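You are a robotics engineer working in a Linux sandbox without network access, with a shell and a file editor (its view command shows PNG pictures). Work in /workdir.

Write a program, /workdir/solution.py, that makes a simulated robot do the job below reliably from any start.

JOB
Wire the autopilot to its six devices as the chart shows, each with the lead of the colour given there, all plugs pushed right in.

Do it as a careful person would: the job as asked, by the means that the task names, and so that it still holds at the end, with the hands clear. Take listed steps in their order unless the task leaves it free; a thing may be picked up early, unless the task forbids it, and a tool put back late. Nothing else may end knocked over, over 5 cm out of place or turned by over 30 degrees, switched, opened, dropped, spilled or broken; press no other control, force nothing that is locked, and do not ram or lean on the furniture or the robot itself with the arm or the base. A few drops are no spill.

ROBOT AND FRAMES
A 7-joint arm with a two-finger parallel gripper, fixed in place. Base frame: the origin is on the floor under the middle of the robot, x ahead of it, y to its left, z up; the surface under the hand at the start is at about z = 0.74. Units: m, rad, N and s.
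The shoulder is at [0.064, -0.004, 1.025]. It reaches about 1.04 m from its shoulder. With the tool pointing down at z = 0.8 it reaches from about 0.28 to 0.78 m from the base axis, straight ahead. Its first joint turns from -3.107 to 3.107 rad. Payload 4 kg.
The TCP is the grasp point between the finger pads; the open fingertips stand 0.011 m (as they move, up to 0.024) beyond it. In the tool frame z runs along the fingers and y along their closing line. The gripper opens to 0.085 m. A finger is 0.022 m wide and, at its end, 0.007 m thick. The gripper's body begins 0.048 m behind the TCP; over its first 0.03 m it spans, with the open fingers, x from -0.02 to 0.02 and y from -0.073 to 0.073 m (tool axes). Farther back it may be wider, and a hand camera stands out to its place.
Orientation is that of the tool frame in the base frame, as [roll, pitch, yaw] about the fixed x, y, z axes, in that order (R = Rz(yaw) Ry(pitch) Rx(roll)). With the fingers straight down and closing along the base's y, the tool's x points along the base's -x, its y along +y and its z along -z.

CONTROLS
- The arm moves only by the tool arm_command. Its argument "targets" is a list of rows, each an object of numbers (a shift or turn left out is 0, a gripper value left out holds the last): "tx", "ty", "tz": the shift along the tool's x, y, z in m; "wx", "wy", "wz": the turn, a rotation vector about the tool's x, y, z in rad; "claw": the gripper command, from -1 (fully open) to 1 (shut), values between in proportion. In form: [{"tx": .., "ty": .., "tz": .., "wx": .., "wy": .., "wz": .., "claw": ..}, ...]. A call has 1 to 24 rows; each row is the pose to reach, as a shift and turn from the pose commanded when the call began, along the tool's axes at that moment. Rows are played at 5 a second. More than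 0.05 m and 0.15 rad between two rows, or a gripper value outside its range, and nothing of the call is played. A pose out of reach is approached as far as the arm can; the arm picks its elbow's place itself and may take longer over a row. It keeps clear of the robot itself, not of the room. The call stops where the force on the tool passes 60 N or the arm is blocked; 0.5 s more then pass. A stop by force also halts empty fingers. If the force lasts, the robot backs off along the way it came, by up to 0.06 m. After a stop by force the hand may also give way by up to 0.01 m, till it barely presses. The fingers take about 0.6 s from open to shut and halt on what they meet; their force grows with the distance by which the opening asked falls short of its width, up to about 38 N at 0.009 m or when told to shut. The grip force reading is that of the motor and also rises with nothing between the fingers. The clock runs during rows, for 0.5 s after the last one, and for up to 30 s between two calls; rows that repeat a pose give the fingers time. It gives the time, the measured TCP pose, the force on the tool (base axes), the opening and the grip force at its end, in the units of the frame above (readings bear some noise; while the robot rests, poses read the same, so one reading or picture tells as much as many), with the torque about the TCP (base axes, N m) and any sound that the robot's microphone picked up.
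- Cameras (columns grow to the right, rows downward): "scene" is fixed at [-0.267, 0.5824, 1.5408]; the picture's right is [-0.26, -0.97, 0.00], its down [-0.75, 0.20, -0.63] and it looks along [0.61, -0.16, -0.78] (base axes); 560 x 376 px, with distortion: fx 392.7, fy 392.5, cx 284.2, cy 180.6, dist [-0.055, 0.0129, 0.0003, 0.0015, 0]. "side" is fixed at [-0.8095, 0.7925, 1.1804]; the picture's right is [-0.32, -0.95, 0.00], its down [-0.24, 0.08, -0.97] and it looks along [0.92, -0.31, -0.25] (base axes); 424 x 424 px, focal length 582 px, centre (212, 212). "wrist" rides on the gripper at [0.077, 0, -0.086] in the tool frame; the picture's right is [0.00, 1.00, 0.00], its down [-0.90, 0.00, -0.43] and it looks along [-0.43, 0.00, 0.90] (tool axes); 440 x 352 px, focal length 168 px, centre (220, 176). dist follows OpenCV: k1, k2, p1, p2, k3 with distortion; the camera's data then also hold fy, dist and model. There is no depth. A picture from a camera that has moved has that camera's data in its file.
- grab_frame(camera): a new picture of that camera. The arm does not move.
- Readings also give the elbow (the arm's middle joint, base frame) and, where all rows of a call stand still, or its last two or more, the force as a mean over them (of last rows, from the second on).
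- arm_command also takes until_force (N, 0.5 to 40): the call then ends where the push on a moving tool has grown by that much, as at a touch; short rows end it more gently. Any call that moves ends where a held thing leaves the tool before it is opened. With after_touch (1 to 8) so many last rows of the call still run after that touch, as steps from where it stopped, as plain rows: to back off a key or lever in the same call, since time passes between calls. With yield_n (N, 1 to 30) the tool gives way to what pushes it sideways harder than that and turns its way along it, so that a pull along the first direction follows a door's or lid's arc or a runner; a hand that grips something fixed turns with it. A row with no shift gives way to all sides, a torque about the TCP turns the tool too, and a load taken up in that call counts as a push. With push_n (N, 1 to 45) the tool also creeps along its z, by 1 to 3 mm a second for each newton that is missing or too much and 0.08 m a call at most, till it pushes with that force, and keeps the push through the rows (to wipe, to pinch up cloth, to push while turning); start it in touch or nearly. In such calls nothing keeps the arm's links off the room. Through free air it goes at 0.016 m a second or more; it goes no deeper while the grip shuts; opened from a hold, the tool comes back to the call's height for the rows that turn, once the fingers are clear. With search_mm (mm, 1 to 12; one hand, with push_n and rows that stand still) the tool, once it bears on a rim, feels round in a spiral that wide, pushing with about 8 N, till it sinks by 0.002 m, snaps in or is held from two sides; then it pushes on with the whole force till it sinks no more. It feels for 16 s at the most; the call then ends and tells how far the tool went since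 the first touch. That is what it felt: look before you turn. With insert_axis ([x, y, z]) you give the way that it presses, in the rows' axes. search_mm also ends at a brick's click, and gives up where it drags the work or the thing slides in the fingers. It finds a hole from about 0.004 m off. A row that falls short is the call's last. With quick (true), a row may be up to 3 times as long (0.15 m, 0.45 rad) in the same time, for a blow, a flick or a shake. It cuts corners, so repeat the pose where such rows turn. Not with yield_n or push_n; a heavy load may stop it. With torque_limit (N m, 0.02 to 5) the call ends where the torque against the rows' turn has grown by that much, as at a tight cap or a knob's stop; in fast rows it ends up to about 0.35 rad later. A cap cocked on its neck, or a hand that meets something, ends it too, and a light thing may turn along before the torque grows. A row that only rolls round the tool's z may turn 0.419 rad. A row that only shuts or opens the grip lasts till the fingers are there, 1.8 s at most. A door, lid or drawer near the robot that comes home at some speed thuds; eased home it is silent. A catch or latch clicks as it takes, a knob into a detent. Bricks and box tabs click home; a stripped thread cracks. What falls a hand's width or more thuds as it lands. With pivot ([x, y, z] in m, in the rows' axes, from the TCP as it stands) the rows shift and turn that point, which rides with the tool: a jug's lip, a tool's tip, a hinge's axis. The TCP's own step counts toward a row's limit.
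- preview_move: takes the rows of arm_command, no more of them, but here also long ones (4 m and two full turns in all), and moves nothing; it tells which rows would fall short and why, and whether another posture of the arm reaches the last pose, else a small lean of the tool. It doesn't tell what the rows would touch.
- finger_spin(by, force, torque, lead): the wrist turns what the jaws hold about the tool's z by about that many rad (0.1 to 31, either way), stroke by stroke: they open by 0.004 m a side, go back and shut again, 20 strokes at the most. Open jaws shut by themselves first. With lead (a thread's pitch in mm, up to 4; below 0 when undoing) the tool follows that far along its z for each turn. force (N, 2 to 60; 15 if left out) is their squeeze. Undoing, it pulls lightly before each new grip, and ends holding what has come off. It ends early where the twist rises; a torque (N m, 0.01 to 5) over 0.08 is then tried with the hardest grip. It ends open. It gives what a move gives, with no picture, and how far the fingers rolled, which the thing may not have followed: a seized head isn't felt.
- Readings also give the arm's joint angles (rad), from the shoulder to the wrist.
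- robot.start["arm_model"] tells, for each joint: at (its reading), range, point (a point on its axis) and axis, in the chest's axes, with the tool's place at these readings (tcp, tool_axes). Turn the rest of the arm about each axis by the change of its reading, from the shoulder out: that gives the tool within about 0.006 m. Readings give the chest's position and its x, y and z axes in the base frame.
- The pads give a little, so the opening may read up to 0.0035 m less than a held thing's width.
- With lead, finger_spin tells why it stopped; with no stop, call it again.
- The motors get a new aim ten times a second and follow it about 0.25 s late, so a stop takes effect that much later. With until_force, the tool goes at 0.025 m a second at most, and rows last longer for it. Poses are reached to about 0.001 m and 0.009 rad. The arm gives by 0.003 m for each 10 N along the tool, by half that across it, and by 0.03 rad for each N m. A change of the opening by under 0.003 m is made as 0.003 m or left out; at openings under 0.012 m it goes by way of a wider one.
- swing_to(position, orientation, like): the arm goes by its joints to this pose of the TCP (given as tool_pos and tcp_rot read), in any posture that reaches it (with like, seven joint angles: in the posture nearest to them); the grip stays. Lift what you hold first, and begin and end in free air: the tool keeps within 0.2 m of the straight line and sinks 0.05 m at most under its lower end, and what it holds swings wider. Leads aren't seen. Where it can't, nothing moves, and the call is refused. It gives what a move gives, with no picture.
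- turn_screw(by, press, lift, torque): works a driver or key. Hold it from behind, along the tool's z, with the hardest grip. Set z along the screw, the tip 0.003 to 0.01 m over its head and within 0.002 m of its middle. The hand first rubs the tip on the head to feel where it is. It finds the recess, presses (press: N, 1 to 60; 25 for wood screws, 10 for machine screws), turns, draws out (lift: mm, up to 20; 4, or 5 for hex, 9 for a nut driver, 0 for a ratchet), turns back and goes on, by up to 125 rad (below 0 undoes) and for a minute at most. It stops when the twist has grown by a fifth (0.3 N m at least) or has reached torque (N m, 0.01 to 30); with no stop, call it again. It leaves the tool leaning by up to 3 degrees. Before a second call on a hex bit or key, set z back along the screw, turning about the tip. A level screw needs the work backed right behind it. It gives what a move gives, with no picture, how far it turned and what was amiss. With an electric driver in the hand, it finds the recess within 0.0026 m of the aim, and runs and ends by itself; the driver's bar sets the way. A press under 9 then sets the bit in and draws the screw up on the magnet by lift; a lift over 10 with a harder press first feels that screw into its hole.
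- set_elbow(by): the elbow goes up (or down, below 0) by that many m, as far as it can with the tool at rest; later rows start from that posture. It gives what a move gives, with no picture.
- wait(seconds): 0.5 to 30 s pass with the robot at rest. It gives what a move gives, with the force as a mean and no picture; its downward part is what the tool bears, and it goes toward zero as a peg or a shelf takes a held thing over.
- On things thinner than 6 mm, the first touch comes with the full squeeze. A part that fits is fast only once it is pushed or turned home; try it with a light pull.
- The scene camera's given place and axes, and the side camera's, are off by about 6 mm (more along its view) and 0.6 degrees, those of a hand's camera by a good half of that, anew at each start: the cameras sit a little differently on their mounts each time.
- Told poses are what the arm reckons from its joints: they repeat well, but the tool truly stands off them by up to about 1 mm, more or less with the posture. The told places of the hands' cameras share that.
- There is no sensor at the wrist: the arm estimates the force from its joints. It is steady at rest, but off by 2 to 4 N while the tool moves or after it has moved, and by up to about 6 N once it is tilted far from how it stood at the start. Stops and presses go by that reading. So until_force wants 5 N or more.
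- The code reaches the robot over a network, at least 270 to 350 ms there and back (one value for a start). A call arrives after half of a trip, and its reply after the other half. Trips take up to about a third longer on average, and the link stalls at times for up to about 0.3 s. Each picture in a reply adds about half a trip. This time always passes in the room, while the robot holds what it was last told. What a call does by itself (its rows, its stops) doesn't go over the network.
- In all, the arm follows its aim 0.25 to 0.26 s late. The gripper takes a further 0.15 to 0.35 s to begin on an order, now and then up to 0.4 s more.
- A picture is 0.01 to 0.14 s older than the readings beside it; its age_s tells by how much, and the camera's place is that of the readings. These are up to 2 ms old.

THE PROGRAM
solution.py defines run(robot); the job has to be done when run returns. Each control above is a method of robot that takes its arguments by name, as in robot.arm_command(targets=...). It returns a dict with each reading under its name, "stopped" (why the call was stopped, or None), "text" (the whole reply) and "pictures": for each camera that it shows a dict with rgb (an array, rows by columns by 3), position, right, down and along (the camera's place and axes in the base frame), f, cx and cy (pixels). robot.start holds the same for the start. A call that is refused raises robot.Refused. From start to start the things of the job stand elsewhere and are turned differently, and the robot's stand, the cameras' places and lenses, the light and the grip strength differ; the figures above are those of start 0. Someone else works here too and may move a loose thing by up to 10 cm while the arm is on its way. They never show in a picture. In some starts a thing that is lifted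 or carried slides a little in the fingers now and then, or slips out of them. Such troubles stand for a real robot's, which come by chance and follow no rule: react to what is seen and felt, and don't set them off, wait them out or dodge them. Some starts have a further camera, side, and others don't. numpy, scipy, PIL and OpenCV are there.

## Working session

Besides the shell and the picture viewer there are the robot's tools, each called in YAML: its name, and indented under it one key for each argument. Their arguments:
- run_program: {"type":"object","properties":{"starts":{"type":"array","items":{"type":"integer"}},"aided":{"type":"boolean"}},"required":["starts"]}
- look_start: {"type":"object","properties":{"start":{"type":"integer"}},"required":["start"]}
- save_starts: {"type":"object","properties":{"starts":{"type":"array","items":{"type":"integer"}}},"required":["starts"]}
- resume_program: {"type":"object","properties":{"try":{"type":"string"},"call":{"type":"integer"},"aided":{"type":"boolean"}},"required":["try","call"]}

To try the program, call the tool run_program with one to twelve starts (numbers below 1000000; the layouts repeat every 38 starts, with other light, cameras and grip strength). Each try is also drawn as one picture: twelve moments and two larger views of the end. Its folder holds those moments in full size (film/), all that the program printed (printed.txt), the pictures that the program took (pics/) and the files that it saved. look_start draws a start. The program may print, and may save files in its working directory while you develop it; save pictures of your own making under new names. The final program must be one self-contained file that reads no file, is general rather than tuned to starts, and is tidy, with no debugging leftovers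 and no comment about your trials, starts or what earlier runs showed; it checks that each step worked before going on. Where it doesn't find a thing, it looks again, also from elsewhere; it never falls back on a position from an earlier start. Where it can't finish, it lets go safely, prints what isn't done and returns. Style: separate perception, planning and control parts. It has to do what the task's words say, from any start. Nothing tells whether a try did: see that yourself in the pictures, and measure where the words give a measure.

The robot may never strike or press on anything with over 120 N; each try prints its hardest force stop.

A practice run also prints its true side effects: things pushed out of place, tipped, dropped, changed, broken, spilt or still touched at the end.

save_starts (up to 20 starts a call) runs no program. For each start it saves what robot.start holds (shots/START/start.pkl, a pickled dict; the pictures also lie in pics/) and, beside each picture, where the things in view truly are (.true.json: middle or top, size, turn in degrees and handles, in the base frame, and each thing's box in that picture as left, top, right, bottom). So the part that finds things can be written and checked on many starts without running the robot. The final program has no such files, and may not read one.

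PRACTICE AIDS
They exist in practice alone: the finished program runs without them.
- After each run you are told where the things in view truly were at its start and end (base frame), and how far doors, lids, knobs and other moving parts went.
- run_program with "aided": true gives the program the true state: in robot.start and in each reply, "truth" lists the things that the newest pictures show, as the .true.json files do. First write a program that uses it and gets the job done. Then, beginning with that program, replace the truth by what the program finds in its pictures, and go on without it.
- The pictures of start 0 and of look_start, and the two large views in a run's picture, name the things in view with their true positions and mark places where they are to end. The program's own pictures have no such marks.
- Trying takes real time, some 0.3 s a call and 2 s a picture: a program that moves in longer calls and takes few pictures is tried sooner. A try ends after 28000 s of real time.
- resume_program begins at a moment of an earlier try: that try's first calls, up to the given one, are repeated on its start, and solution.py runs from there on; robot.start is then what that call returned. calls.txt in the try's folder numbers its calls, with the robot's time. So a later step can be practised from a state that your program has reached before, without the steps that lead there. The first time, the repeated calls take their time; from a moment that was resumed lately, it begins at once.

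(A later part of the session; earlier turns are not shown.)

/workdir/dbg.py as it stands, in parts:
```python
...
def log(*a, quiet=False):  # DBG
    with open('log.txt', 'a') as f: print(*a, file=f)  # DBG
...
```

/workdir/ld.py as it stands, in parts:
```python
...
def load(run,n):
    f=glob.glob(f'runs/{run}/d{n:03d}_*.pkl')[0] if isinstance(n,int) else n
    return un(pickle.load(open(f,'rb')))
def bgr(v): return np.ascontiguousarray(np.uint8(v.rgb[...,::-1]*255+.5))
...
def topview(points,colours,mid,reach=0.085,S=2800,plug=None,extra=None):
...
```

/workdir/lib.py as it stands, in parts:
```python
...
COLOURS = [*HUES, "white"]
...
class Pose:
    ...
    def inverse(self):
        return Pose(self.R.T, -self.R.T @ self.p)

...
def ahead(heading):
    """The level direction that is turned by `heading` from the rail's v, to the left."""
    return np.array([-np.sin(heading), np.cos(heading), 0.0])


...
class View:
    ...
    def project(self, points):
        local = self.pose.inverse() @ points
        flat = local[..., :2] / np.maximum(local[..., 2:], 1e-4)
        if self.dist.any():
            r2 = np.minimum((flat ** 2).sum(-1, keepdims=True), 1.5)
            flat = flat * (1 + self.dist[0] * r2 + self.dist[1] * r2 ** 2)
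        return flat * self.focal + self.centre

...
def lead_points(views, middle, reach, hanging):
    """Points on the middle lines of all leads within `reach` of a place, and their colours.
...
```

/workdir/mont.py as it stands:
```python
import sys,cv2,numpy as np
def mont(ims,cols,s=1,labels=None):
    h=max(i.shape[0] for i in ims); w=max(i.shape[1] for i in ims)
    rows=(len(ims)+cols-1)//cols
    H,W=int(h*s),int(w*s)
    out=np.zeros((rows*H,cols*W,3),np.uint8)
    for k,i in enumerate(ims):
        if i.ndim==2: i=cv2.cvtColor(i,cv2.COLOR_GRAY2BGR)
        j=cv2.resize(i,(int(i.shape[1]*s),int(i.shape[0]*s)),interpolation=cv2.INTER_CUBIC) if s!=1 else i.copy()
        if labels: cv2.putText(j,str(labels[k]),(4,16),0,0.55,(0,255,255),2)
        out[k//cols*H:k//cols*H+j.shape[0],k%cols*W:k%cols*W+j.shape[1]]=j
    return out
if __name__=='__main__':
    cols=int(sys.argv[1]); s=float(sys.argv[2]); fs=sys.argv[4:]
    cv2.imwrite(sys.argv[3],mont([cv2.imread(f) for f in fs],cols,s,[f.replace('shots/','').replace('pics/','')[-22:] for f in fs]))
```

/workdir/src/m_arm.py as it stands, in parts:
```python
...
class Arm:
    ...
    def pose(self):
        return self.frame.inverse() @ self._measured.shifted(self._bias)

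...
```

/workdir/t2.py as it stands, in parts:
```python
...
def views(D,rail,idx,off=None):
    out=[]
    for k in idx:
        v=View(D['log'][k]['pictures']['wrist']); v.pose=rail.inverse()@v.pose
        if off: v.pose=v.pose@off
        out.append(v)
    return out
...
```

```bash
cd /workdir; cat > lg.py <<'EOF'
import sys,re
t=open(f'runs/{sys.argv[1]}/log.txt').read()
allb=len(sys.argv)>2 and sys.argv[2]=='all'
lo=float(sys.argv[3]) if len(sys.argv)>3 else 0
hi=float(sys.argv[4]) if len(sys.argv)>4 else 1e9
for b in t.split('== ')[1:]:
    L=b.splitlines(); ok='relaxed' in b
    if not lo<=float(L[0].split('s')[0])<=hi: continue
    d=re.search(r'd(\d+)_inspect',b)
    f=lambda s:re.sub(r'(\d\.\d\d)\d+',r'\1',re.sub(r' +',' ',s.replace('array(','').replace('[ ','['))) if not s.startswith(('grasp','draw','  gap')) else re.sub(r' +',' ',s)
    out=[f(L[0])+(f' #{int(d.group(1))}' if d else '')+(' OK' if ok else '')]
    for l in L[1:]:
        if l.startswith('      [d') or re.match(r'   [a-z]+ \[\(',l) or re.match(r'   [a-z]+ \[\]',l) or l=='seated {}': continue
        if ok and not allb and not l.startswith(('seated','posture','!')): continue
        if l.startswith('inspect'):
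            m=re.search(r'score=([\d.]+)',l); out.append('sc'+m.group(1)[:4]); continue
        l=re.sub(r' q \[.*','',l); l=re.sub(r'stopped in row.*got','FORCE',l); l=re.sub(r' at \[.*','',l); l=re.sub(r"rot \[.*?\] ",'',l)
        if l.startswith('  stop'): l=re.sub(r'\[[^\[]*\]$','',l) if 'FORCE' not in l else 'FORCE'
        if l.startswith('  carried'): l=l[:15]
        out.append(f(l.strip()))
    print(' | '.join(out))
EOF
python3 lg.py 015_start5; echo;  python3 lg.py 015_start22
```

```text
40s orange AIRSPEED [-51.04 -30.36] -0.02 #3 OK
96s orange port F [-50.05 -46.71] 0.96 #8 OK
145s blue port A [-135.94 -107.1 ] -0.42 #13 OK
192s blue GPS [-174.3 -74.59] 0.56 #18 OK
241s yellow RECEIVER [28.03 -84.67] -0.18 #23 OK
295s yellow port C [32.93 -94.71] -1.22 #28 OK
344s white port D [-295.12 -102.41] -0.36 #33 OK
402s white BUZZER [-272.24 -99.64] 1.13 #38 | sc0.66 | grasp [-1.2 -4.5 -3.9] 0.1 0.019 10.2 | draw aside [-2.5 8. -1.17] 0.023 0.013 1.4 to [-30. -25. 0.] 1.2 | again [0.9 -1.64 0. ] -0.1 0.8 | gap 0.01
437s white BUZZER [-256.36 -141.1 ] 1.32 #41 OK
489s green port B [259.84 -90.05] 0.33 #46 OK | seated {'BUZZER': 0.8}
547s green RADIO [232.33 -101.51] -1.17 #51 | sc0.69 | grasp [ 0. -4.5 -3.9] 0.1 0.028 0.0 | again [-1.73 1.13 0. ] 0.1 0.66 | gap 0.01 | carried True | before [0.54 -7.71 0.31] F [0. 0. 0.] ('true', [1.31, -6.34, -2.67]), 76, -0.4) | in [-0.03 1.12 -0.96] F [-1. -10.01 3. ] ('true', [1.23, 1.66, -4.67]), 75, -0.4) | push [0.08 0.9 -1.32] F [-0.74 -15.51 4. ] ('true', [1.23, 1.66, -4.67]), 74, -0.4) | push [0.12 0.9 -1.43] F [-0.78 -21.91 4.1 ] ('true', [1.23, 1.66, -4.67]), 74, -0.4) | push [0.32 1.08 -1.13] F [-0.63 -27.41 4.8 ] ('true', [1.23, 1.66, -3.67]), 73, 0.6) | push [0.37 0.97 -1.42] F [-0.47 -33.01 4.6 ] ('true', [1.23, 1.66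, -4.67]), 72, 0.6) | push [0.98 3.28 -0.45] F [-0.43 -37.31 6.6 ] ('true', [1.22, 2.66, -3.67]), 67, 0.6) | push [0.4 16.84 4.38] F [-0.78 -22.21 7.1 ] ('true', [1.17, 7.66, -1.67]), 38, 0.6) | push [0.76 16.93 4.41] F [-1.42 -28.12 4.4 ] ('true', [1.17, 7.66, -1.67]), 37, 0.6) | push [0.47 16.94 4.06] F [ 0.05 -34.7 4.6 ] ('true', [1.17, 7.66, -1.67]), 36, 0.6) | push [0.51 17.11 3.69] F [-1.6 -40.32 4.6 ] ('true', [1.17, 7.66, -1.67]), 36, 0.6) | FORCE | seated {'BUZZER': 0.81}
614s green RADIO [221.18 -104.9 ] -1.34 #56 | sc0.67 | grasp [ 1.2 -4.5 -3.9] 0.1 0.023 10.0 | draw aside [ 0. 8. -4.67] 0.028 0.017 0.7 to [30. -0. 0.] -0.77 | again [-0.7 -0.73 0. ] 0.18 0.79 | gap 0.01
649s green RADIO [219.38 -134.57] -1.24 #59 | sc0.72 | grasp [ 0. -4.5 -3.9] 0.1 0.028 0.0 | again [-0.97 -0.8 0. ] 0.09 0.78 | gap 0.01 | carried True | before [-0.28 -7.81 -0.12] F [0. 0. 0.] ('true', [0.3 , -5.35, -1.67]), 80, -0.4) | in [-0.25 -0.48 -0.39] F [-1.18 -12.31 2.9 ] ('true', [0.23, 1.65, -1.67]), 79, -0.4) | push [-0.08 -0.93 -1.09] F [-1.31 -18.71 3.9 ] ('true', [1.23, 1.66, -1.67]), 78, -0.4) | push [-0.24 -0.79 -0.81] F [-0.96 -23.81 3.7 ] ('true', [1.23, 1.66, -1.67]), 78, -0.4) | push [0.06 -0.68 -0.99] F [-2.49 -31.23 4.7 ] ('true', [1.23, 1.66, -1.67]), 77, 0.6) | push [0.04 -0.65 -0.92] F [-2.83 -37.03 6.7 ] ('true', [1.23, 1.66, -1.67]), 77, 0.6) | push [0.43 -0.19 -0.54] F [-2.99 -41.13 5.3 ] ('true', [1.23, 1.66, -1.67]), 76, 0.6)
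711s green RADIO [218.17 -134.08] -1.28 #64 | sc0.72 | grasp [ 0. -4.5 -3.9] 0.1 0.028 0.2 | again [-0.7 -1.05 0. ] 0.05 0.78 | gap 0.01 | carried True | before [-0.4 -7.82 -0.35] F [0. 0. 0.] ('true', [0.3 , -5.35, -1.67]), 79, -0.4) | in [-0.18 -0.51 -0.52] F [-1.38 -12.11 2.8 ] ('true', [1.23, 1.66, -2.67]), 78, -0.4) | push [0.32 -0.74 -1.22] F [-2.12 -18.12 3.5 ] ('true', [1.23, 1.66, -2.67]), 78, -0.4) | push [0.33 -0.64 -1.32] F [-2.17 -22.82 4. ] ('true', [1.23, 1.66, -2.67]), 77, -0.4) | push [0.35 -0.69 -1.46] F [-1.29 -30.51 5.5 ] ('true', [1.23, 1.66, -2.67]), 77, -0.4) | push [0.25 -0.65 -1.39] F [-0.55 -34.91 4.3 ] ('true', [1.23, 1.66, -2.67]), 76, -0.4) | push [0.54 -0.32 -1.61] F [-2.39 -40.83 6.5 ] ('true', [1.23, 1.66, -2.67]), 75, 0.6) | seated {'BUZZER': 0.86}
772s red port E [137.76 -93.63] -0.4 #69 OK
818s red POWER [181.51 -110.7 ] -0.42 #74 | sc0.46 | grasp [ 0. -4.5 -3.9] 0.1 0.024 19.8 | draw aside [-0. 8. -1.17] 0.024 0.013 12.6 to [-45. 0. 0.] -0.36 | again [1. -0.7 0. ] 0.08 0.49 | gap 0.01
852s red POWER [150.07 -83.61] -0.27 #77 OK
901s green RADIO [200.25 -160.07] -1.36 #82 | sc0.72 | grasp [ 1.2 -4.5 -3.9] 0.1 0.023 16.8 | draw aside [ -2.39 -67.32 -4.79] 0.014 0.004 4.4 to [30. -0. 0.] -0.18 | again [0. 0. 0.] 0.0 0.0 | gap 0.00 | FORCE
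939s green RADIO [176.89 -184.4 ] -0.69 #85 OK

40s blue port A [-144.26 -105.2 ] -0.01 #3 | sc0.80 | grasp [ 0. -4.5 -3.9] 0.1 0.028 0.0 | again [0.31 0.24 0. ] -0.03 0.76 | gap 0.01 | carried True | before [-0.42 -7.46 -0.05] F [0. 0. 0.] ('true', [0.36, -8.47, 0.36]), 90, 0.1) | in [-0.25 2.14 0.13] F [0.37 -8.56 1.6 ] ('true', [1.05, 0.73, 0.36]), 89, 0.1) | push [-0.08 3.98 -0.32] F [ 0.87 -13.01 3.1 ] ('true', [1.04, 3.56, 0.36]), 89, 0.1) | push [-0.01 6.62 -0.06] F [ 1.02 -15.84 1.9 ] ('true', [0.33, 7.09, 0.36]), 89, 0.1) | push [-0.17 9.08 -0.05] F [ 0.4 -21.71 3.8 ] ('true', [1.03, 7.8 , 0.36]), 89, 0.1) | push [-0.04 8.44 -0.14] F [ 1.12 -29.77 4.4 ] ('true', [1.03, 7.8 , 0.36]), 88, 0.1) | push [-0.2 8.3 -0.66] F [ 2.32 -28.85 3.3 ] ('true', [1.03, 7.8 , 0.36]), 88, 0.1) | push [0.08 8.2 -0.54] F [ 3.88 -29.69 4.3 ] ('true', [1.03, 7.8 , 1.36]), 87, 0.1) | push [-0.04 8.11 -0.37] F [ 2.67 -27.78 3.7 ] ('true', [1.03, 7.8 , 1.36]), 86, 0.1) | push [0.04 7.79 -0.71] F [ 2.11 -27.79 1. ] ('true', [1.03, 7.8 , 1.36]), 86, 0.1) | push [-0.33 8.1 -0.51] F [ 2.04 -27.86 0.7 ] ('true', [1.03, 7.8 , 1.36]), 85, 0.1) | stop stopped in row 2: the arm was blocked; the commanded pose is now the measured one [36. 3.73 1.64 -7.7 96.01 -1.81] | push [-0.17 8.09 -0.85] F [-0.99 -2.26 1.5 ] ('true', [1.03, 7.8 , 1.36]), 86, 0.1)
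107s blue port A [-145.09 -103.56] 0.07 #8 | sc0.80 | grasp [ 0. -4.5 -3.9] 0.1 0.028 0.0 | again [0.31 0.46 0. ] -0.02 0.75 | gap 0.01 | carried True | before [-0.18 -7.95 -0.06] F [0. 0. 0.] ('true', [1.07, -9.17, 0.36]), 90, 0.1) | in [-0.19 2.19 -0.11] F [1.57 -6.79 5.3 ] ('true', [0.34, 1.43, 0.36]), 89, 0.1) | push [0.09 4.37 0.21] F [ 1.51 -10.53 4.6 ] ('true', [1.04, 3.56, 0.36]), 89, 0.1) | push [-0.41 6.67 -0.24] F [-0.54 -13.58 2.8 ] ('true', [1.04, 6.39, 0.36]), 89, 0.1) | push [0.13 9.89 -0.1 ] F [-0.46 -18.88 2.5 ] ('true', [1.03, 7.8 , 0.36]), 89, 0.1) | push [-0.14 8.57 -0.23] F [ 0.83 -26.94 4.4 ] ('true', [1.03, 7.8 , 0.36]), 88, 0.1) | push [-0.17 8.69 -0. ] F [-0.3 -26.66 4.8 ] ('true', [1.03, 7.8 , 1.36]), 88, 0.1) | push [-0.07 8.46 -0.25] F [ 2.32 -26.87 4.1 ] ('true', [1.03, 7.8 , 1.36]), 87, 0.1) | push [-0.19 8.45 -0.28] F [ 1.18 -26.73 2.3 ] ('true', [1.03, 7.8 , 1.36]), 86, 0.1) | push [0.16 8.5 -0.43] F [ 2.46 -27.01 2.5 ] ('true', [1.03, 7.8 , 1.36]), 86, 0.1) | push [0.06 8.62 -0.7 ] F [ 2.17 -26.87 1.8 ] ('true', [1.03, 7.8 , 1.36]), 85, 0.1) | stop stopped in row 2: the arm was blocked; the commanded pose is now the measured one [35.96 2.61 3.3 -5.6 100. 0.11] | push [-0.1 8.58 -0.72] F [-0. 0.28 1.7 ] ('true', [1.03, 7.8 , 1.36]), 85, 0.1)
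173s blue port A [-145.56 -103.36] 0.12 #13 OK
223s blue GPS [-185.63 -103.58] 0.09 #18 OK
272s orange AIRSPEED [27.6 -29.65] 0.11 #23 OK
322s orange port F [-9.2 -33.16] 0.42 #28 OK
369s yellow RECEIVER [28.29 -78.14] 0.01 #33 | sc0.67 | grasp [-1.2 -4.5 -3.63] 0.13 0.023 15.7 | draw aside [ 0.6 -32.48 -5.67] 0.014 0.004 1.8 to [ 0. -25. 0.] -0.02 | again [0. 0. 0.] 0.0 0.0 | gap 0.00
403s white port D [-141.02 -29.74] 0.4 #36 OK
454s white BUZZER [-160. -25.49] 1.67 #41 | sc0.71 | grasp [-1.2 -4.5 -0.4] 0.1 0.019 118.6
473s white BUZZER [-158.09 -25.99] 1.63 #43 | sc0.72 | grasp [-1.2 -4.5 -0.4] 0.1 0.019 119.0
491s white BUZZER [-160.66 -25.44] 1.67 #45 | sc0.70 | grasp [-1.2 -4.5 0.69] 0.2 0.019 122.5
510s white BUZZER [-160.19 -26.3 ] 1.66 #47 | sc0.71 | grasp [ 0. -7. -2.81] 0.2 0.024 122.1
529s yellow RECEIVER [ 25.18 -100.97] -0.03 #49 OK
583s yellow port C [30.88 -78.5 ] -1.12 #54 OK
631s red port E [139.5 -38.9] -0.41 #59 OK
678s red POWER [180.26 -50.61] -0.35 #64 OK
729s green port B [274.49 -120.46] 0.56 #69 OK
790s green RADIO [239.91 -107.22] -1.23 #74 | sc0.58 | grasp [ 0. -4.5 -3.9] 0.1 0.028 19.8 | draw aside [ 0. 8. -4.67] 0.037 0.017 2.1 to [30. 25. 0.] -1.21 | again [-0.7 0.3 0. ] -0.02 0.43 | gap 0.01
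824s green RADIO [228.59 -126.32] -1.42 #77 | sc0.55 | grasp [ 0. -4.5 -3.9] 0.1 0.028 19.6 | draw aside [ 2.5 -8. -1.17] 0.027 0.017 11.2 to [45. 0. 0.] -0.85 | again [-0.2 -2.12 0. ] 0.02 0.52 | gap 0.01 | FORCE
861s green RADIO [227.29 -162.04] -1.47 #80 | sc0.76 | grasp [ 0. -4.5 -3.9] 0.1 0.022 18.0 | draw aside [ 2.5 8. -1.17] 0.027 0.017 3.1 to [30. 25. 0.] -1.5 | again [0.26 -0.79 0. ] 0.03 0.76 | gap 0.01
899s green RADIO [227.8 -183.24] -1.74 #83 OK
951s white BUZZER [-160.73 -25.54] 1.7 #88 | sc0.70 | grasp [-1.2 -4.5 -0.4] 0.1 0.019 118.6
968s white BUZZER [-160.14 -26.09] 1.64 #90 | sc0.70 | grasp [ 0. -9.5 -3.9] 0.1 0.021 122.9
985s white BUZZER [-160.41 -25.69] 1.68 #92 | sc0.70 | grasp [-1.2 -4.5 -0.4] 0.1 0.019 118.7
1002s white BUZZER [-161.77 -26.07] 1.7 #94 | sc0.74 | grasp [-1.2 -4.5 -0.4] 0.1 0.019 119.0
1019s white BUZZER [-160.16 -25.4 ] 1.62 #96 | sc0.69 | grasp [-1.2 -4.5 -0.4] 0.1 0.019 119.2
```

```bash
cd /workdir && sed -i "s/l=re.sub(r\"rot \\\\\[.\*?\\\\\] \",'',l)/l=re.sub(r\"rot \\\\[.*?\\\\] \",'',l); l=re.sub(r' F \\\\[ *\\\\S+ +(\\\\S+) .*?\\\\]',r' F\\\\1',l); l=re.sub(r\"\\\\('true', (.*)\\\\), (\\\\d+).*\",r'T\\\\2',l)/" lg.py && python3 - <<'EOF'
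s=open('/workdir/lg.py').read()
s=s.replace("        out.append(f(l.strip()))","        if l.startswith('   push') and out[-1].startswith('push') and out[-2].startswith('push'): out.pop()\n        out.append(f(l.strip()) if not l.startswith('  gap') else l.strip())")
open('/workdir/lg.py','w').write(s)
EOF
python3 lg.py 015_start0; echo;  python3 lg.py 015_start9
```

```text
44s red POWER [192.54 -105.24] 0.48 #3 OK
92s red port E [156.44 -121.69] 0.87 #8 OK
141s orange AIRSPEED [-55.73 -85.4 ] 0.38 #13 OK
194s orange port F [-21.14 -137.11] 1.23 #18 OK
245s blue port A [-155.65 -92.02] 0.62 #23 OK
293s blue GPS [-189.75 -115.53] 0.83 #28 | sc0.75 | grasp [-0. -4.5 -3.9] 0.1 0.028 0.0 | again [0.26 -0.26 0. ] 0.02 0.75 | gap 0.0172 | carried True | before [0.24 -8.12 0.13] F0. T90 | in [-0.2 0.72 0.13] F-10.38 T89 | push [-0.4 2. -0.16] F-14.4 T89 | push [0.02 6.27 -0.53] F-32.53 T87 | stop stopped in row 2: the arm was blocked; the commanded pose is now the measured one [37.85 6.49 0.37 8.09 85.96 -9.15] | push [0.09 6.53 -0.61] F-3.04 T86
364s blue GPS [-190.23 -114.9 ] 0.85 #33 | sc0.75 | grasp [ 0. -4.5 -3.9] 0.1 0.028 0.0 | again [0.23 -0.16 0. ] 0.01 0.76 | gap 0.0172 | carried True | before [0.12 -7.36 0.79] F0. T90 | in [0.09 0.25 0.35] F-12.79 T90 | push [0.23 2.1 -0. ] F-15.18 T89 | push [-0.25 6.18 -0.4 ] F-32.61 T86 | stop stopped in row 2: the arm was blocked; the commanded pose is now the measured one [37.92 4.05 2.25 13.09 87.94 -9.38] | push [-0.41 6.37 -0.4 ] F-2.05 T86
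434s blue GPS [-191.45 -113.92] 0.87 #38 | sc0.76 | grasp [-0. -4.5 -3.9] 0.1 0.028 0.0 | again [0.09 0.32 0. ] 0.0 0.78 | gap 0.0172 | carried True | before [0.33 -7.35 -0.15] F0. T90 | in [0.04 0.37 0.47] F-12.23 T89 | push [0.36 2.3 0. ] F-16.04 T89 | push [-0.05 6.79 -0.84] F-34.23 T87 | stop stopped in row 2: the arm was blocked; the commanded pose is now the measured one [37.44 3.2 0.76 15.21 89.94 -7.48] | push [-0.02 6.65 -0.94] F-3.54 T87
504s blue GPS [-192.22 -113.33] 0.9 #43 OK
555s yellow RECEIVER [21.36 -26.22] 0.99 #48 | sc0.80 | grasp [-0. -4.5 -0.4] 0.1 0.022 130.0 | draw aside [ -8.02 -91.52 -5.67] 0.025 0.004 19.8 to [-45. -25. 0.] 0.45 | again [0. 0. 0.] 0.0 0.0 | gap 0.0024 | FORCE
589s yellow RECEIVER [23.41 -23.84] 0.85 #51 | sc0.82 | grasp [-1.2 -4.5 -1.75] 0.3 0.023 129.8 | draw aside [ 1.2 -67.41 -5.67] 0.014 0.004 17.8 to [-45. -55. 0.] 0.76 | again [0. 0. 0.] 0.0 0.0 | gap 0.0024 | FORCE
624s yellow RECEIVER [22.97 -20.31] 0.64 #54 | sc0.83 | grasp [-1.2 -4.5 -0.4] 0.1 0.023 130.0 | draw aside [ -2.1 -72.42 -5.67] 0.018 0.004 17.5 to [-45. 0. 0.] 0.0 | again [0. 0. 0.] 0.0 0.0 | FORCE | touched [1.07 0.51 6.47]
653s green port B [270.72 -112.88] 0.26 #57 | sc0.69 | grasp [-1.2 -4.5 -3.9] 0.1 0.023 16.3 | draw aside [ -1.2 -42.46 -5.67] 0.014 0.004 2.1 to [ 15. -25. 0.] 0.13 | again [0. 0. 0.] 0.0 0.0 | gap 0.0028
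689s green port B [291.58 -132.26] 0.13 #60 | sc0.64 | grasp [-0. -4.5 -0.4] 0.1 0.022 15.7 | draw aside [ 0. 8. -1.17] 0.053 0.017 3.6 to [ 0. -25. 0.] 2.07 | again [-0.2 -1.3 0. ] -0.0 0.51 | gap 0.0172 | posture [0.58 0.68 0.25 1.63 2.91 -0.87 2.61] | refused [1.83 0.51 1.4 1.34 2.55 -1.51 0.5 ] it found no way there; nothing moved | swung [1.46 0.49 1.07 1.27 2.68 -1.54 1.1 ] [1.44 0.48 1.01 1.27 2.71 -1.53 1.08]
736s green port B [307.64 -109.44] -0.87 #63 | sc0.72 | grasp [-1.2 -9.5 -3.9] 0.1 0.023 4.2 | again [-0.94 -1.41 0. ] 0.0 0.75 | FORCE | touched [-1.24 -0.12 8.77]
764s yellow RECEIVER [23.24 -20.35] 0.89 #66 | sc0.80 | grasp [-1.2 -4.5 -0.4] 0.1 0.023 129.9 | draw aside [ 0. -72.37 -5.67] 0.011 0.004 18.1 to [-30. -25. 0.] 0.0 | again [0. 0. 0.] 0.0 0.0 | FORCE | touched [0.38 0.87 6.42]
791s yellow RECEIVER [23.36 -20.57] 0.93 #69 | sc0.80 | grasp [-1.2 -4.5 -0.4] 0.1 0.023 121.8 | draw aside [ 1.19 -77.28 -5.67] 0.014 0.004 18.1 to [-30. -55. 0.] 0.37 | again [0. 0. 0.] 0.0 0.0 | FORCE | touched [0.08 0.09 6.11]
818s white port D [-243.76 -147.17] -0.18 #72 OK
872s white BUZZER [-264.92 -136.98] 1.13 #77 OK | seated {'BUZZER': 0.49}
921s yellow RECEIVER [21.29 -18.15] 0.89 #82 | sc0.62 | grasp [-1.2 -9.5 -1.75] 0.3 0.023 133.1 | draw aside [ -2.1 -67.4 -3.28] 0.014 0.004 17.8 to [ 0. -55. 0.] 0.0 | again [0. 0. 0.] 0.0 0.0 | gap 0.002 | FORCE | seated {'BUZZER': 0.69}
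955s green port B [308.29 -111.67] 1.61 #85 | sc0.71 | grasp [-1.2 -9.5 -3.9] 0.1 0.023 4.2 | again [-0.71 -0.89 0. ] 0.01 0.74 | FORCE | touched [-0.53 -0.61 8.56] | seated {'BUZZER': 0.58}
983s green port B [307.97 -112.1 ] 1.63 #88 OK | seated {'BUZZER': 0.8}
1048s green RADIO [258.11 -130.9 ] -1.39 #93 OK | seated {'BUZZER': 0.81}
1101s yellow RECEIVER [21.98 -19.52] 0.87 #98 | sc0.62 | grasp [-1.2 -9.5 -1.75] 0.3 0.023 130.7 | draw aside [ -5.98 -77.05 -5.67] 0.011 0.004 13.5 to [-15. -40. 0.] 0.0 | again [0. 0. 0.] 0.0 0.0 | gap 0.0 | seated {'BUZZER': 0.67}
1138s yellow RECEIVER [39.61 -51.27] -0.05 #101 OK | seated {'BUZZER': 0.69}
1195s yellow port C [113.18 -56.33] -0.86 #106 | sc0.80 | grasp [ 0. -4.5 -0.4] 0.1 0.022 16.5 | draw aside [0. 8. 1.22] 0.023 0.017 13.3 to [ 0. -25. 0.] -0.41 | again [-2. 0.64 0. ] 0.01 0.66 | gap 0.0172

44s yellow RECEIVER [29.63 -71.28] 0.23 #3 | sc0.85 | grasp [ 0. -4.5 -3.9] 0.1 0.028 0.0 | again [0.02 0.58 0. ] -0.03 0.76 | gap 0.0173 | carried True | before [0.46 -7.21 0.07] F0. T90 | in [-0.27 4.08 -0.16] F-5.87 T90 | push [0.12 4.48 -0.5 ] F-10.12 T90 | push [-0.43 10.61 -1.36] F-30.54 T87 | FORCE
119s green port B [281.58 -55.44] 0.0 #8 OK
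182s green RADIO [228.09 -105.2 ] -1.08 #13 OK
232s red port E [138.06 -132.07] -0.01 #18 | sc0.73 | grasp [ 1.2 -4.5 -3.9] 0.1 0.019 16.5 | draw aside [ 0. -42.5 -5.67] 0.018 0.004 1.7 to [ 0. -25. 0.] 0.17 | again [0. 0. 0.] 0.0 0.0 | gap 0.0029
266s red port E [137.85 -131.63] -0.02 #21 | sc0.84 | grasp [ 0. -4.5 -3.9] 0.1 0.018 13.2 | draw aside [ 0. 8. -1.17] 0.024 0.013 1.1 to [-15. -25. 0.] 0.03 | again [-0.05 0.14 0. ] -0.01 0.81 | gap 0.0132
302s red port E [124.6 -159.51] 0.05 #24 OK
350s red POWER [166.34 -121.45] -0.9 #29 OK
402s orange AIRSPEED [-71.24 -45.71] -0.42 #34 OK
459s orange port F [-99.22 -34.7 ] 0.91 #39 | sc0.80 | grasp [ 0. -9.5 -1.75] 0.3 0.018 115.5 | draw aside [ -0. -22.5 -3.28] 0.011 0.004 19.1 to [-30. -55. 0.] 0.87 | again [0. 0. 0.] 0.0 0.0 | gap 0.0029 | posture [1.16 0.58 0.14 1.92 2.68 -0.49 1. ] | refused [1.83 0.51 1.4 1.34 2.55 -1.51 0.5 ] it found no way there; nothing moved | swung [1.65 0.43 1.05 1.36 2.66 -1.44 0.56] [1.63 0.42 1.02 1.36 2.68 -1.43 0.55]
501s orange port F [-75.55 -92.73] 0.99 #42 | sc0.77 | grasp [ 0. -4.5 -0.4] 0.1 0.024 14.4 | draw aside [ 0. -8. 1.22] 0.049 0.013 4.5 to [30. 25. 0.] 0.0 | again [0.24 2.5 0. ] 0.08 0.74 | gap 0.0137
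536s orange port F [-79.38 -48.91] 0.71 #45 | sc0.75 | grasp [-1.2 -4.5 -1.75] 0.3 0.019 17.7 | draw aside [ 0. -14. 1.22] 0.024 0.013 15.0 to [-30. -40. 0.] 0.63 | again [0.27 1.08 0. ] 0.05 0.73 | gap 0.0127
572s orange port F [-78.05 -96.31] 0.86 #48 | sc0.69 | grasp [ 0. -4.5 -0.4] 0.1 0.024 12.8 | draw aside [ 0. -8. -1.17] 0.049 0.013 11.2 to [ 0. -25. 0.] 0.0 | again [0.55 0.68 0. ] 0.0 0.75 | gap 0.0132 | FORCE
613s blue port A [-82.29 -99.15] 0.87 #51 | sc0.83 | grasp [ 0. -4.5 -3.9] 0.1 0.028 11.4 | draw aside [ 0. 8. -1.17] 0.028 0.017 1.1 to [-30. -25. 0.] 0.93 | again [0.44 0.82 0. ] -0.08 0.8 | gap 0.0173
649s blue port A [-80.59 -135.63] 1.19 #54 | sc0.85 | grasp [ 0. -4.5 -0.4] 0.1 0.028 9.7 | draw aside [ 0. 0. -1.17] 0.028 0.017 0.7 to [-30. -25. 0.] 1.21 | again [0.65 1.58 0. ] -0.0 0.8 | gap 0.0173
686s blue GPS [-115.71 -187.95] 1.22 #57 OK
746s blue port A [-110.26 -82.98] 1.08 #62 | sc0.81 | grasp [ 0. -4.5 -3.9] 0.1 0.028 0.1 | again [0.55 -0.43 0. ] -0.08 0.8 | gap 0.0173 | carried True | before [-0.41 -7.97 0.2 ] F0. T80 | in [-0.89 -0.67 -1.49] F-12.09 T79 | push [-0.98 -0.6 -1.49] F-19.17 T78 | push [-1.33 -0.34 -1.75] F-28.07 T74 | stop stopped in row 2: the arm was blocked; the commanded pose is now the measured one [35.93 2.35 1.86 -1.53 110. 1.39] | push [-1.5 -0.12 -2.05] F-0.78 T73 | push [-2.52 -0.11 -4.18] F-15.21 T72
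815s blue port A [-113.24 -76.13] 0.96 #67 | sc0.80 | grasp [ 0. -4.5 -3.9] 0.1 0.028 0.0 | again [0.66 -0.73 0. ] -0.06 0.79 | gap 0.0173 | carried True | before [-0.38 -8.03 0.03] F0. T79 | in [-0.39 0.32 -0.56] F-10.61 T79 | push [-0.77 0.24 -0.89] F-17.61 T78 | push [-0.7 0.78 -1.25] F-27.09 T74 | stop stopped in row 2: the arm was blocked; the commanded pose is now the measured one [35.18 2.98 2.38 0.42 105. 0.28] | push [-0.34 0.88 -1.48] F-0.92 T73 | push [-1.1 0.7 -1.79] F-15.07 T72
883s yellow RECEIVER [ 45.02 -116.43] -2.92 #72 | sc0.48 | grasp [ 0. -4.5 -0.4] 0.1 0.028 102.2 | draw aside [ 0. 0. -1.17] 0.028 0.017 0.7 to [ 15. -25. 0.] -1.69 | again [0.48 -2.23 0. ] 0.01 0.58 | gap 0.0019
924s yellow RECEIVER [-10.83 -77.18] 0.98 #75 | sc0.82 | grasp [ 1.2 -4.5 -3.9] 0.1 0.023 10.2 | draw aside [ 0. -22.5 -5.67] 0.018 0.004 0.9 to [ 0. -55. 0.] 0.49 | again [0. 0. 0.] 0.0 0.0 | FORCE | touched [1.29 3.45 9.18]
952s orange port F [-83.19 -125.54] 1.34 #78 | sc0.80 | grasp [-1.2 -4.5 -3.9] 0.1 0.019 15.9 | draw aside [ -0. -32.5 -5.67] 0.018 0.004 1.3 to [-30. -40. 0.] 0.69 | again [0.33 -0.21 0. ] 0.03 0.69 | gap 0.0024
988s blue port A [-39.15 -113.09] -0.79 #81 | sc0.74 | grasp [-0. -4.5 -3.9] 0.1 0.028 0.0 | again [-0.19 0.68 0. ] 0.09 0.75 | gap 0.0173 | carried True | before [-0.42 -6.9 0.25] F0. T78 | in [-0.38 3.43 1.75] F-7.99 T79 | push [-0.18 3.47 0.99] F-12.72 T78 | push [-0.3 4.54 0.42] F-30.2 T74 | stop stopped in row 2: the arm was blocked; the commanded pose is now the measured one [35.44 1.79 3.09 -3.43 101.99 3.49] | push [-0.19 4.66 0.32] F-3.53 T74 | push [-0.16 4.72 0.44] F-10.74 T74
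```

```bash
cd /workdir && cat > t26.py <<'EOF'
from ld import *
for run in sys.argv[1:]:
    rail,off=load(run,1); out=[]
    for f in sorted(glob.glob(f'runs/{run}/d*_gripped.pkl')):
        n=int(f.split('/d')[-1][:3]); row=[]
        for g in (f,f.replace(f'{n:03d}_gripped',f'{n+1:03d}_before')):
            try: view,held,pose,x,truth=load(run,g)
            except FileNotFoundError: continue
            P=pose@held; best=None
            for t in truth or []:
                if 'plug' in t['name']:
                    d=P.inverse()@(rail.inverse()@np.array(t['centre']))-[0,.0045,0]
                    if best is None or np.linalg.norm(d)<np.linalg.norm(best[0]): best=(d,t)
            if best and np.linalg.norm(best[0])<.012: row.append(f"{best[1]['name'][:3]} {best[0][1]*1e3:.1f} {best[0][2]*1e3:.1f} T{best[1]['tilt']}")
        if row: out.append(f'#{n} '+' > '.join(row))
    print(run,' | '.join(out))
EOF
python3 t26.py 015_start5 015_start9 015_start0 015_start22
cat > t27.py <<'EOF'
from ld import *
ims=[];lab=[]
for a in sys.argv[1:]:
    run,n=a.split(':'); views,plug=load(run,int(n))
    u,v,_=plug.p-0.015*ahead(plug.heading)
    pts,col=lead_points(views,[u,v],0.085,COLOURS[:5])
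    x,y=np.int32(views[1].project(plug.p)); x=np.clip(x,113,327); y=np.clip(y,150,200)
    ims+= [cv2.resize(bgr(views[1])[y-150:y+76,x-113:x+113][::-1,::-1],(340,340),interpolation=cv2.INTER_CUBIC), topview(pts,col,[u,v],plug=plug,S=2000)]; lab+=[a,'']
cv2.imwrite('v/a.png',mont(ims,4,1,lab))
EOF
python3 t27.py 015_start5:59 015_start9:62 015_start22:41 015_start0:48 015_start0:63 015_start9:45
```

```text
015_start5 #5 ora -0.2 1.1 T90 > ora -0.4 0.8 T90 | #10 ora -0.4 0.6 T88 > ora -0.5 0.3 T88 | #15 blu 2.4 0.7 T90 > blu 1.7 0.3 T90 | #20 blu 0.2 0.8 T90 > blu 0.3 0.4 T90 | #25 yel 0.2 1.1 T90 > yel 0.3 0.2 T90 | #30 yel 1.8 1.2 T90 > yel 0.7 0.5 T90 | #35 whi 1.3 1.2 T90 > whi 1.0 0.8 T90 | #43 whi -1.6 1.3 T87 > whi -0.6 1.3 T87 | #48 gre 0.9 0.2 T90 > gre 1.1 -0.3 T90 | #53 gre 1.9 -4.0 T76 > gre 1.4 -4.0 T76 | #61 gre 3.2 -1.1 T80 > gre 2.5 -1.6 T80 | #66 gre 3.8 -1.6 T79 > gre 2.5 -2.3 T79 | #87 gre 1.6 0.8 T86 > gre 1.3 1.1 T86
015_start9 #5 yel 0.2 -0.1 T90 > yel 1.0 0.1 T90 | #10 gre 1.4 -0.3 T90 > gre 0.9 -1.0 T90 | #15 gre 1.4 0.0 T90 > gre 1.3 -0.9 T90 | #36 ora 1.0 -0.1 T90 > ora 1.1 -1.1 T90 | #59 blu 1.4 -0.4 T90 > blu 2.8 -1.2 T90 | #64 blu 2.1 -2.2 T79 > blu 2.0 -2.0 T79 | #69 blu 1.0 -3.1 T79 > blu 2.1 -2.8 T79 | #83 blu 1.0 0.7 T78 > blu 0.9 0.9 T78
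015_start0 #15 ora 1.4 0.2 T89 > ora 1.6 0.2 T89 | #20 ora 1.2 0.3 T90 > ora 2.9 0.5 T90 | #25 blu 1.4 0.3 T90 > blu 0.9 0.2 T90 | #30 blu 1.6 -0.0 T90 > blu 1.8 -0.5 T90 | #35 blu 1.7 0.3 T90 > blu 1.7 -0.2 T90 | #40 blu 0.8 0.0 T90 > blu 1.0 -0.3 T90 | #45 blu 2.4 -0.5 T90 > blu 1.6 -0.7 T90 | #74 whi 0.6 -0.2 T90 > whi 0.9 -0.9 T90 | #79 whi 1.3 0.1 T90 > whi 2.6 -0.2 T90 | #90 gre 2.6 -0.2 T90 > gre 2.2 -0.2 T90 | #95 gre 0.9 0.1 T90 > gre 1.1 0.1 T90 | #103 yel 3.7 -0.1 T90 > yel 3.4 -0.8 T90
015_start22 #5 blu -0.6 1.2 T90 > blu -1.0 0.4 T90 | #10 blu -1.2 1.1 T90 > blu -1.2 0.4 T90 | #15 blu -0.8 0.7 T90 > blu -0.7 0.4 T90 | #20 blu -0.9 0.8 T90 > blu -0.4 0.5 T90 | #25 ora -1.5 0.4 T90 > ora -1.7 -0.2 T90 | #30 ora -1.3 1.3 T88 > ora -1.0 0.8 T87 | #38 whi -0.7 0.7 T90 > whi 0.3 0.2 T90 | #51 yel -0.8 1.2 T90 > yel -0.6 0.3 T90 | #56 yel 0.3 1.0 T90 > yel -1.7 0.2 T90 | #71 gre -1.8 1.3 T90 > gre -0.4 0.9 T90 | #85 gre 1.2 0.6 T88 > gre -0.9 0.2 T87
```

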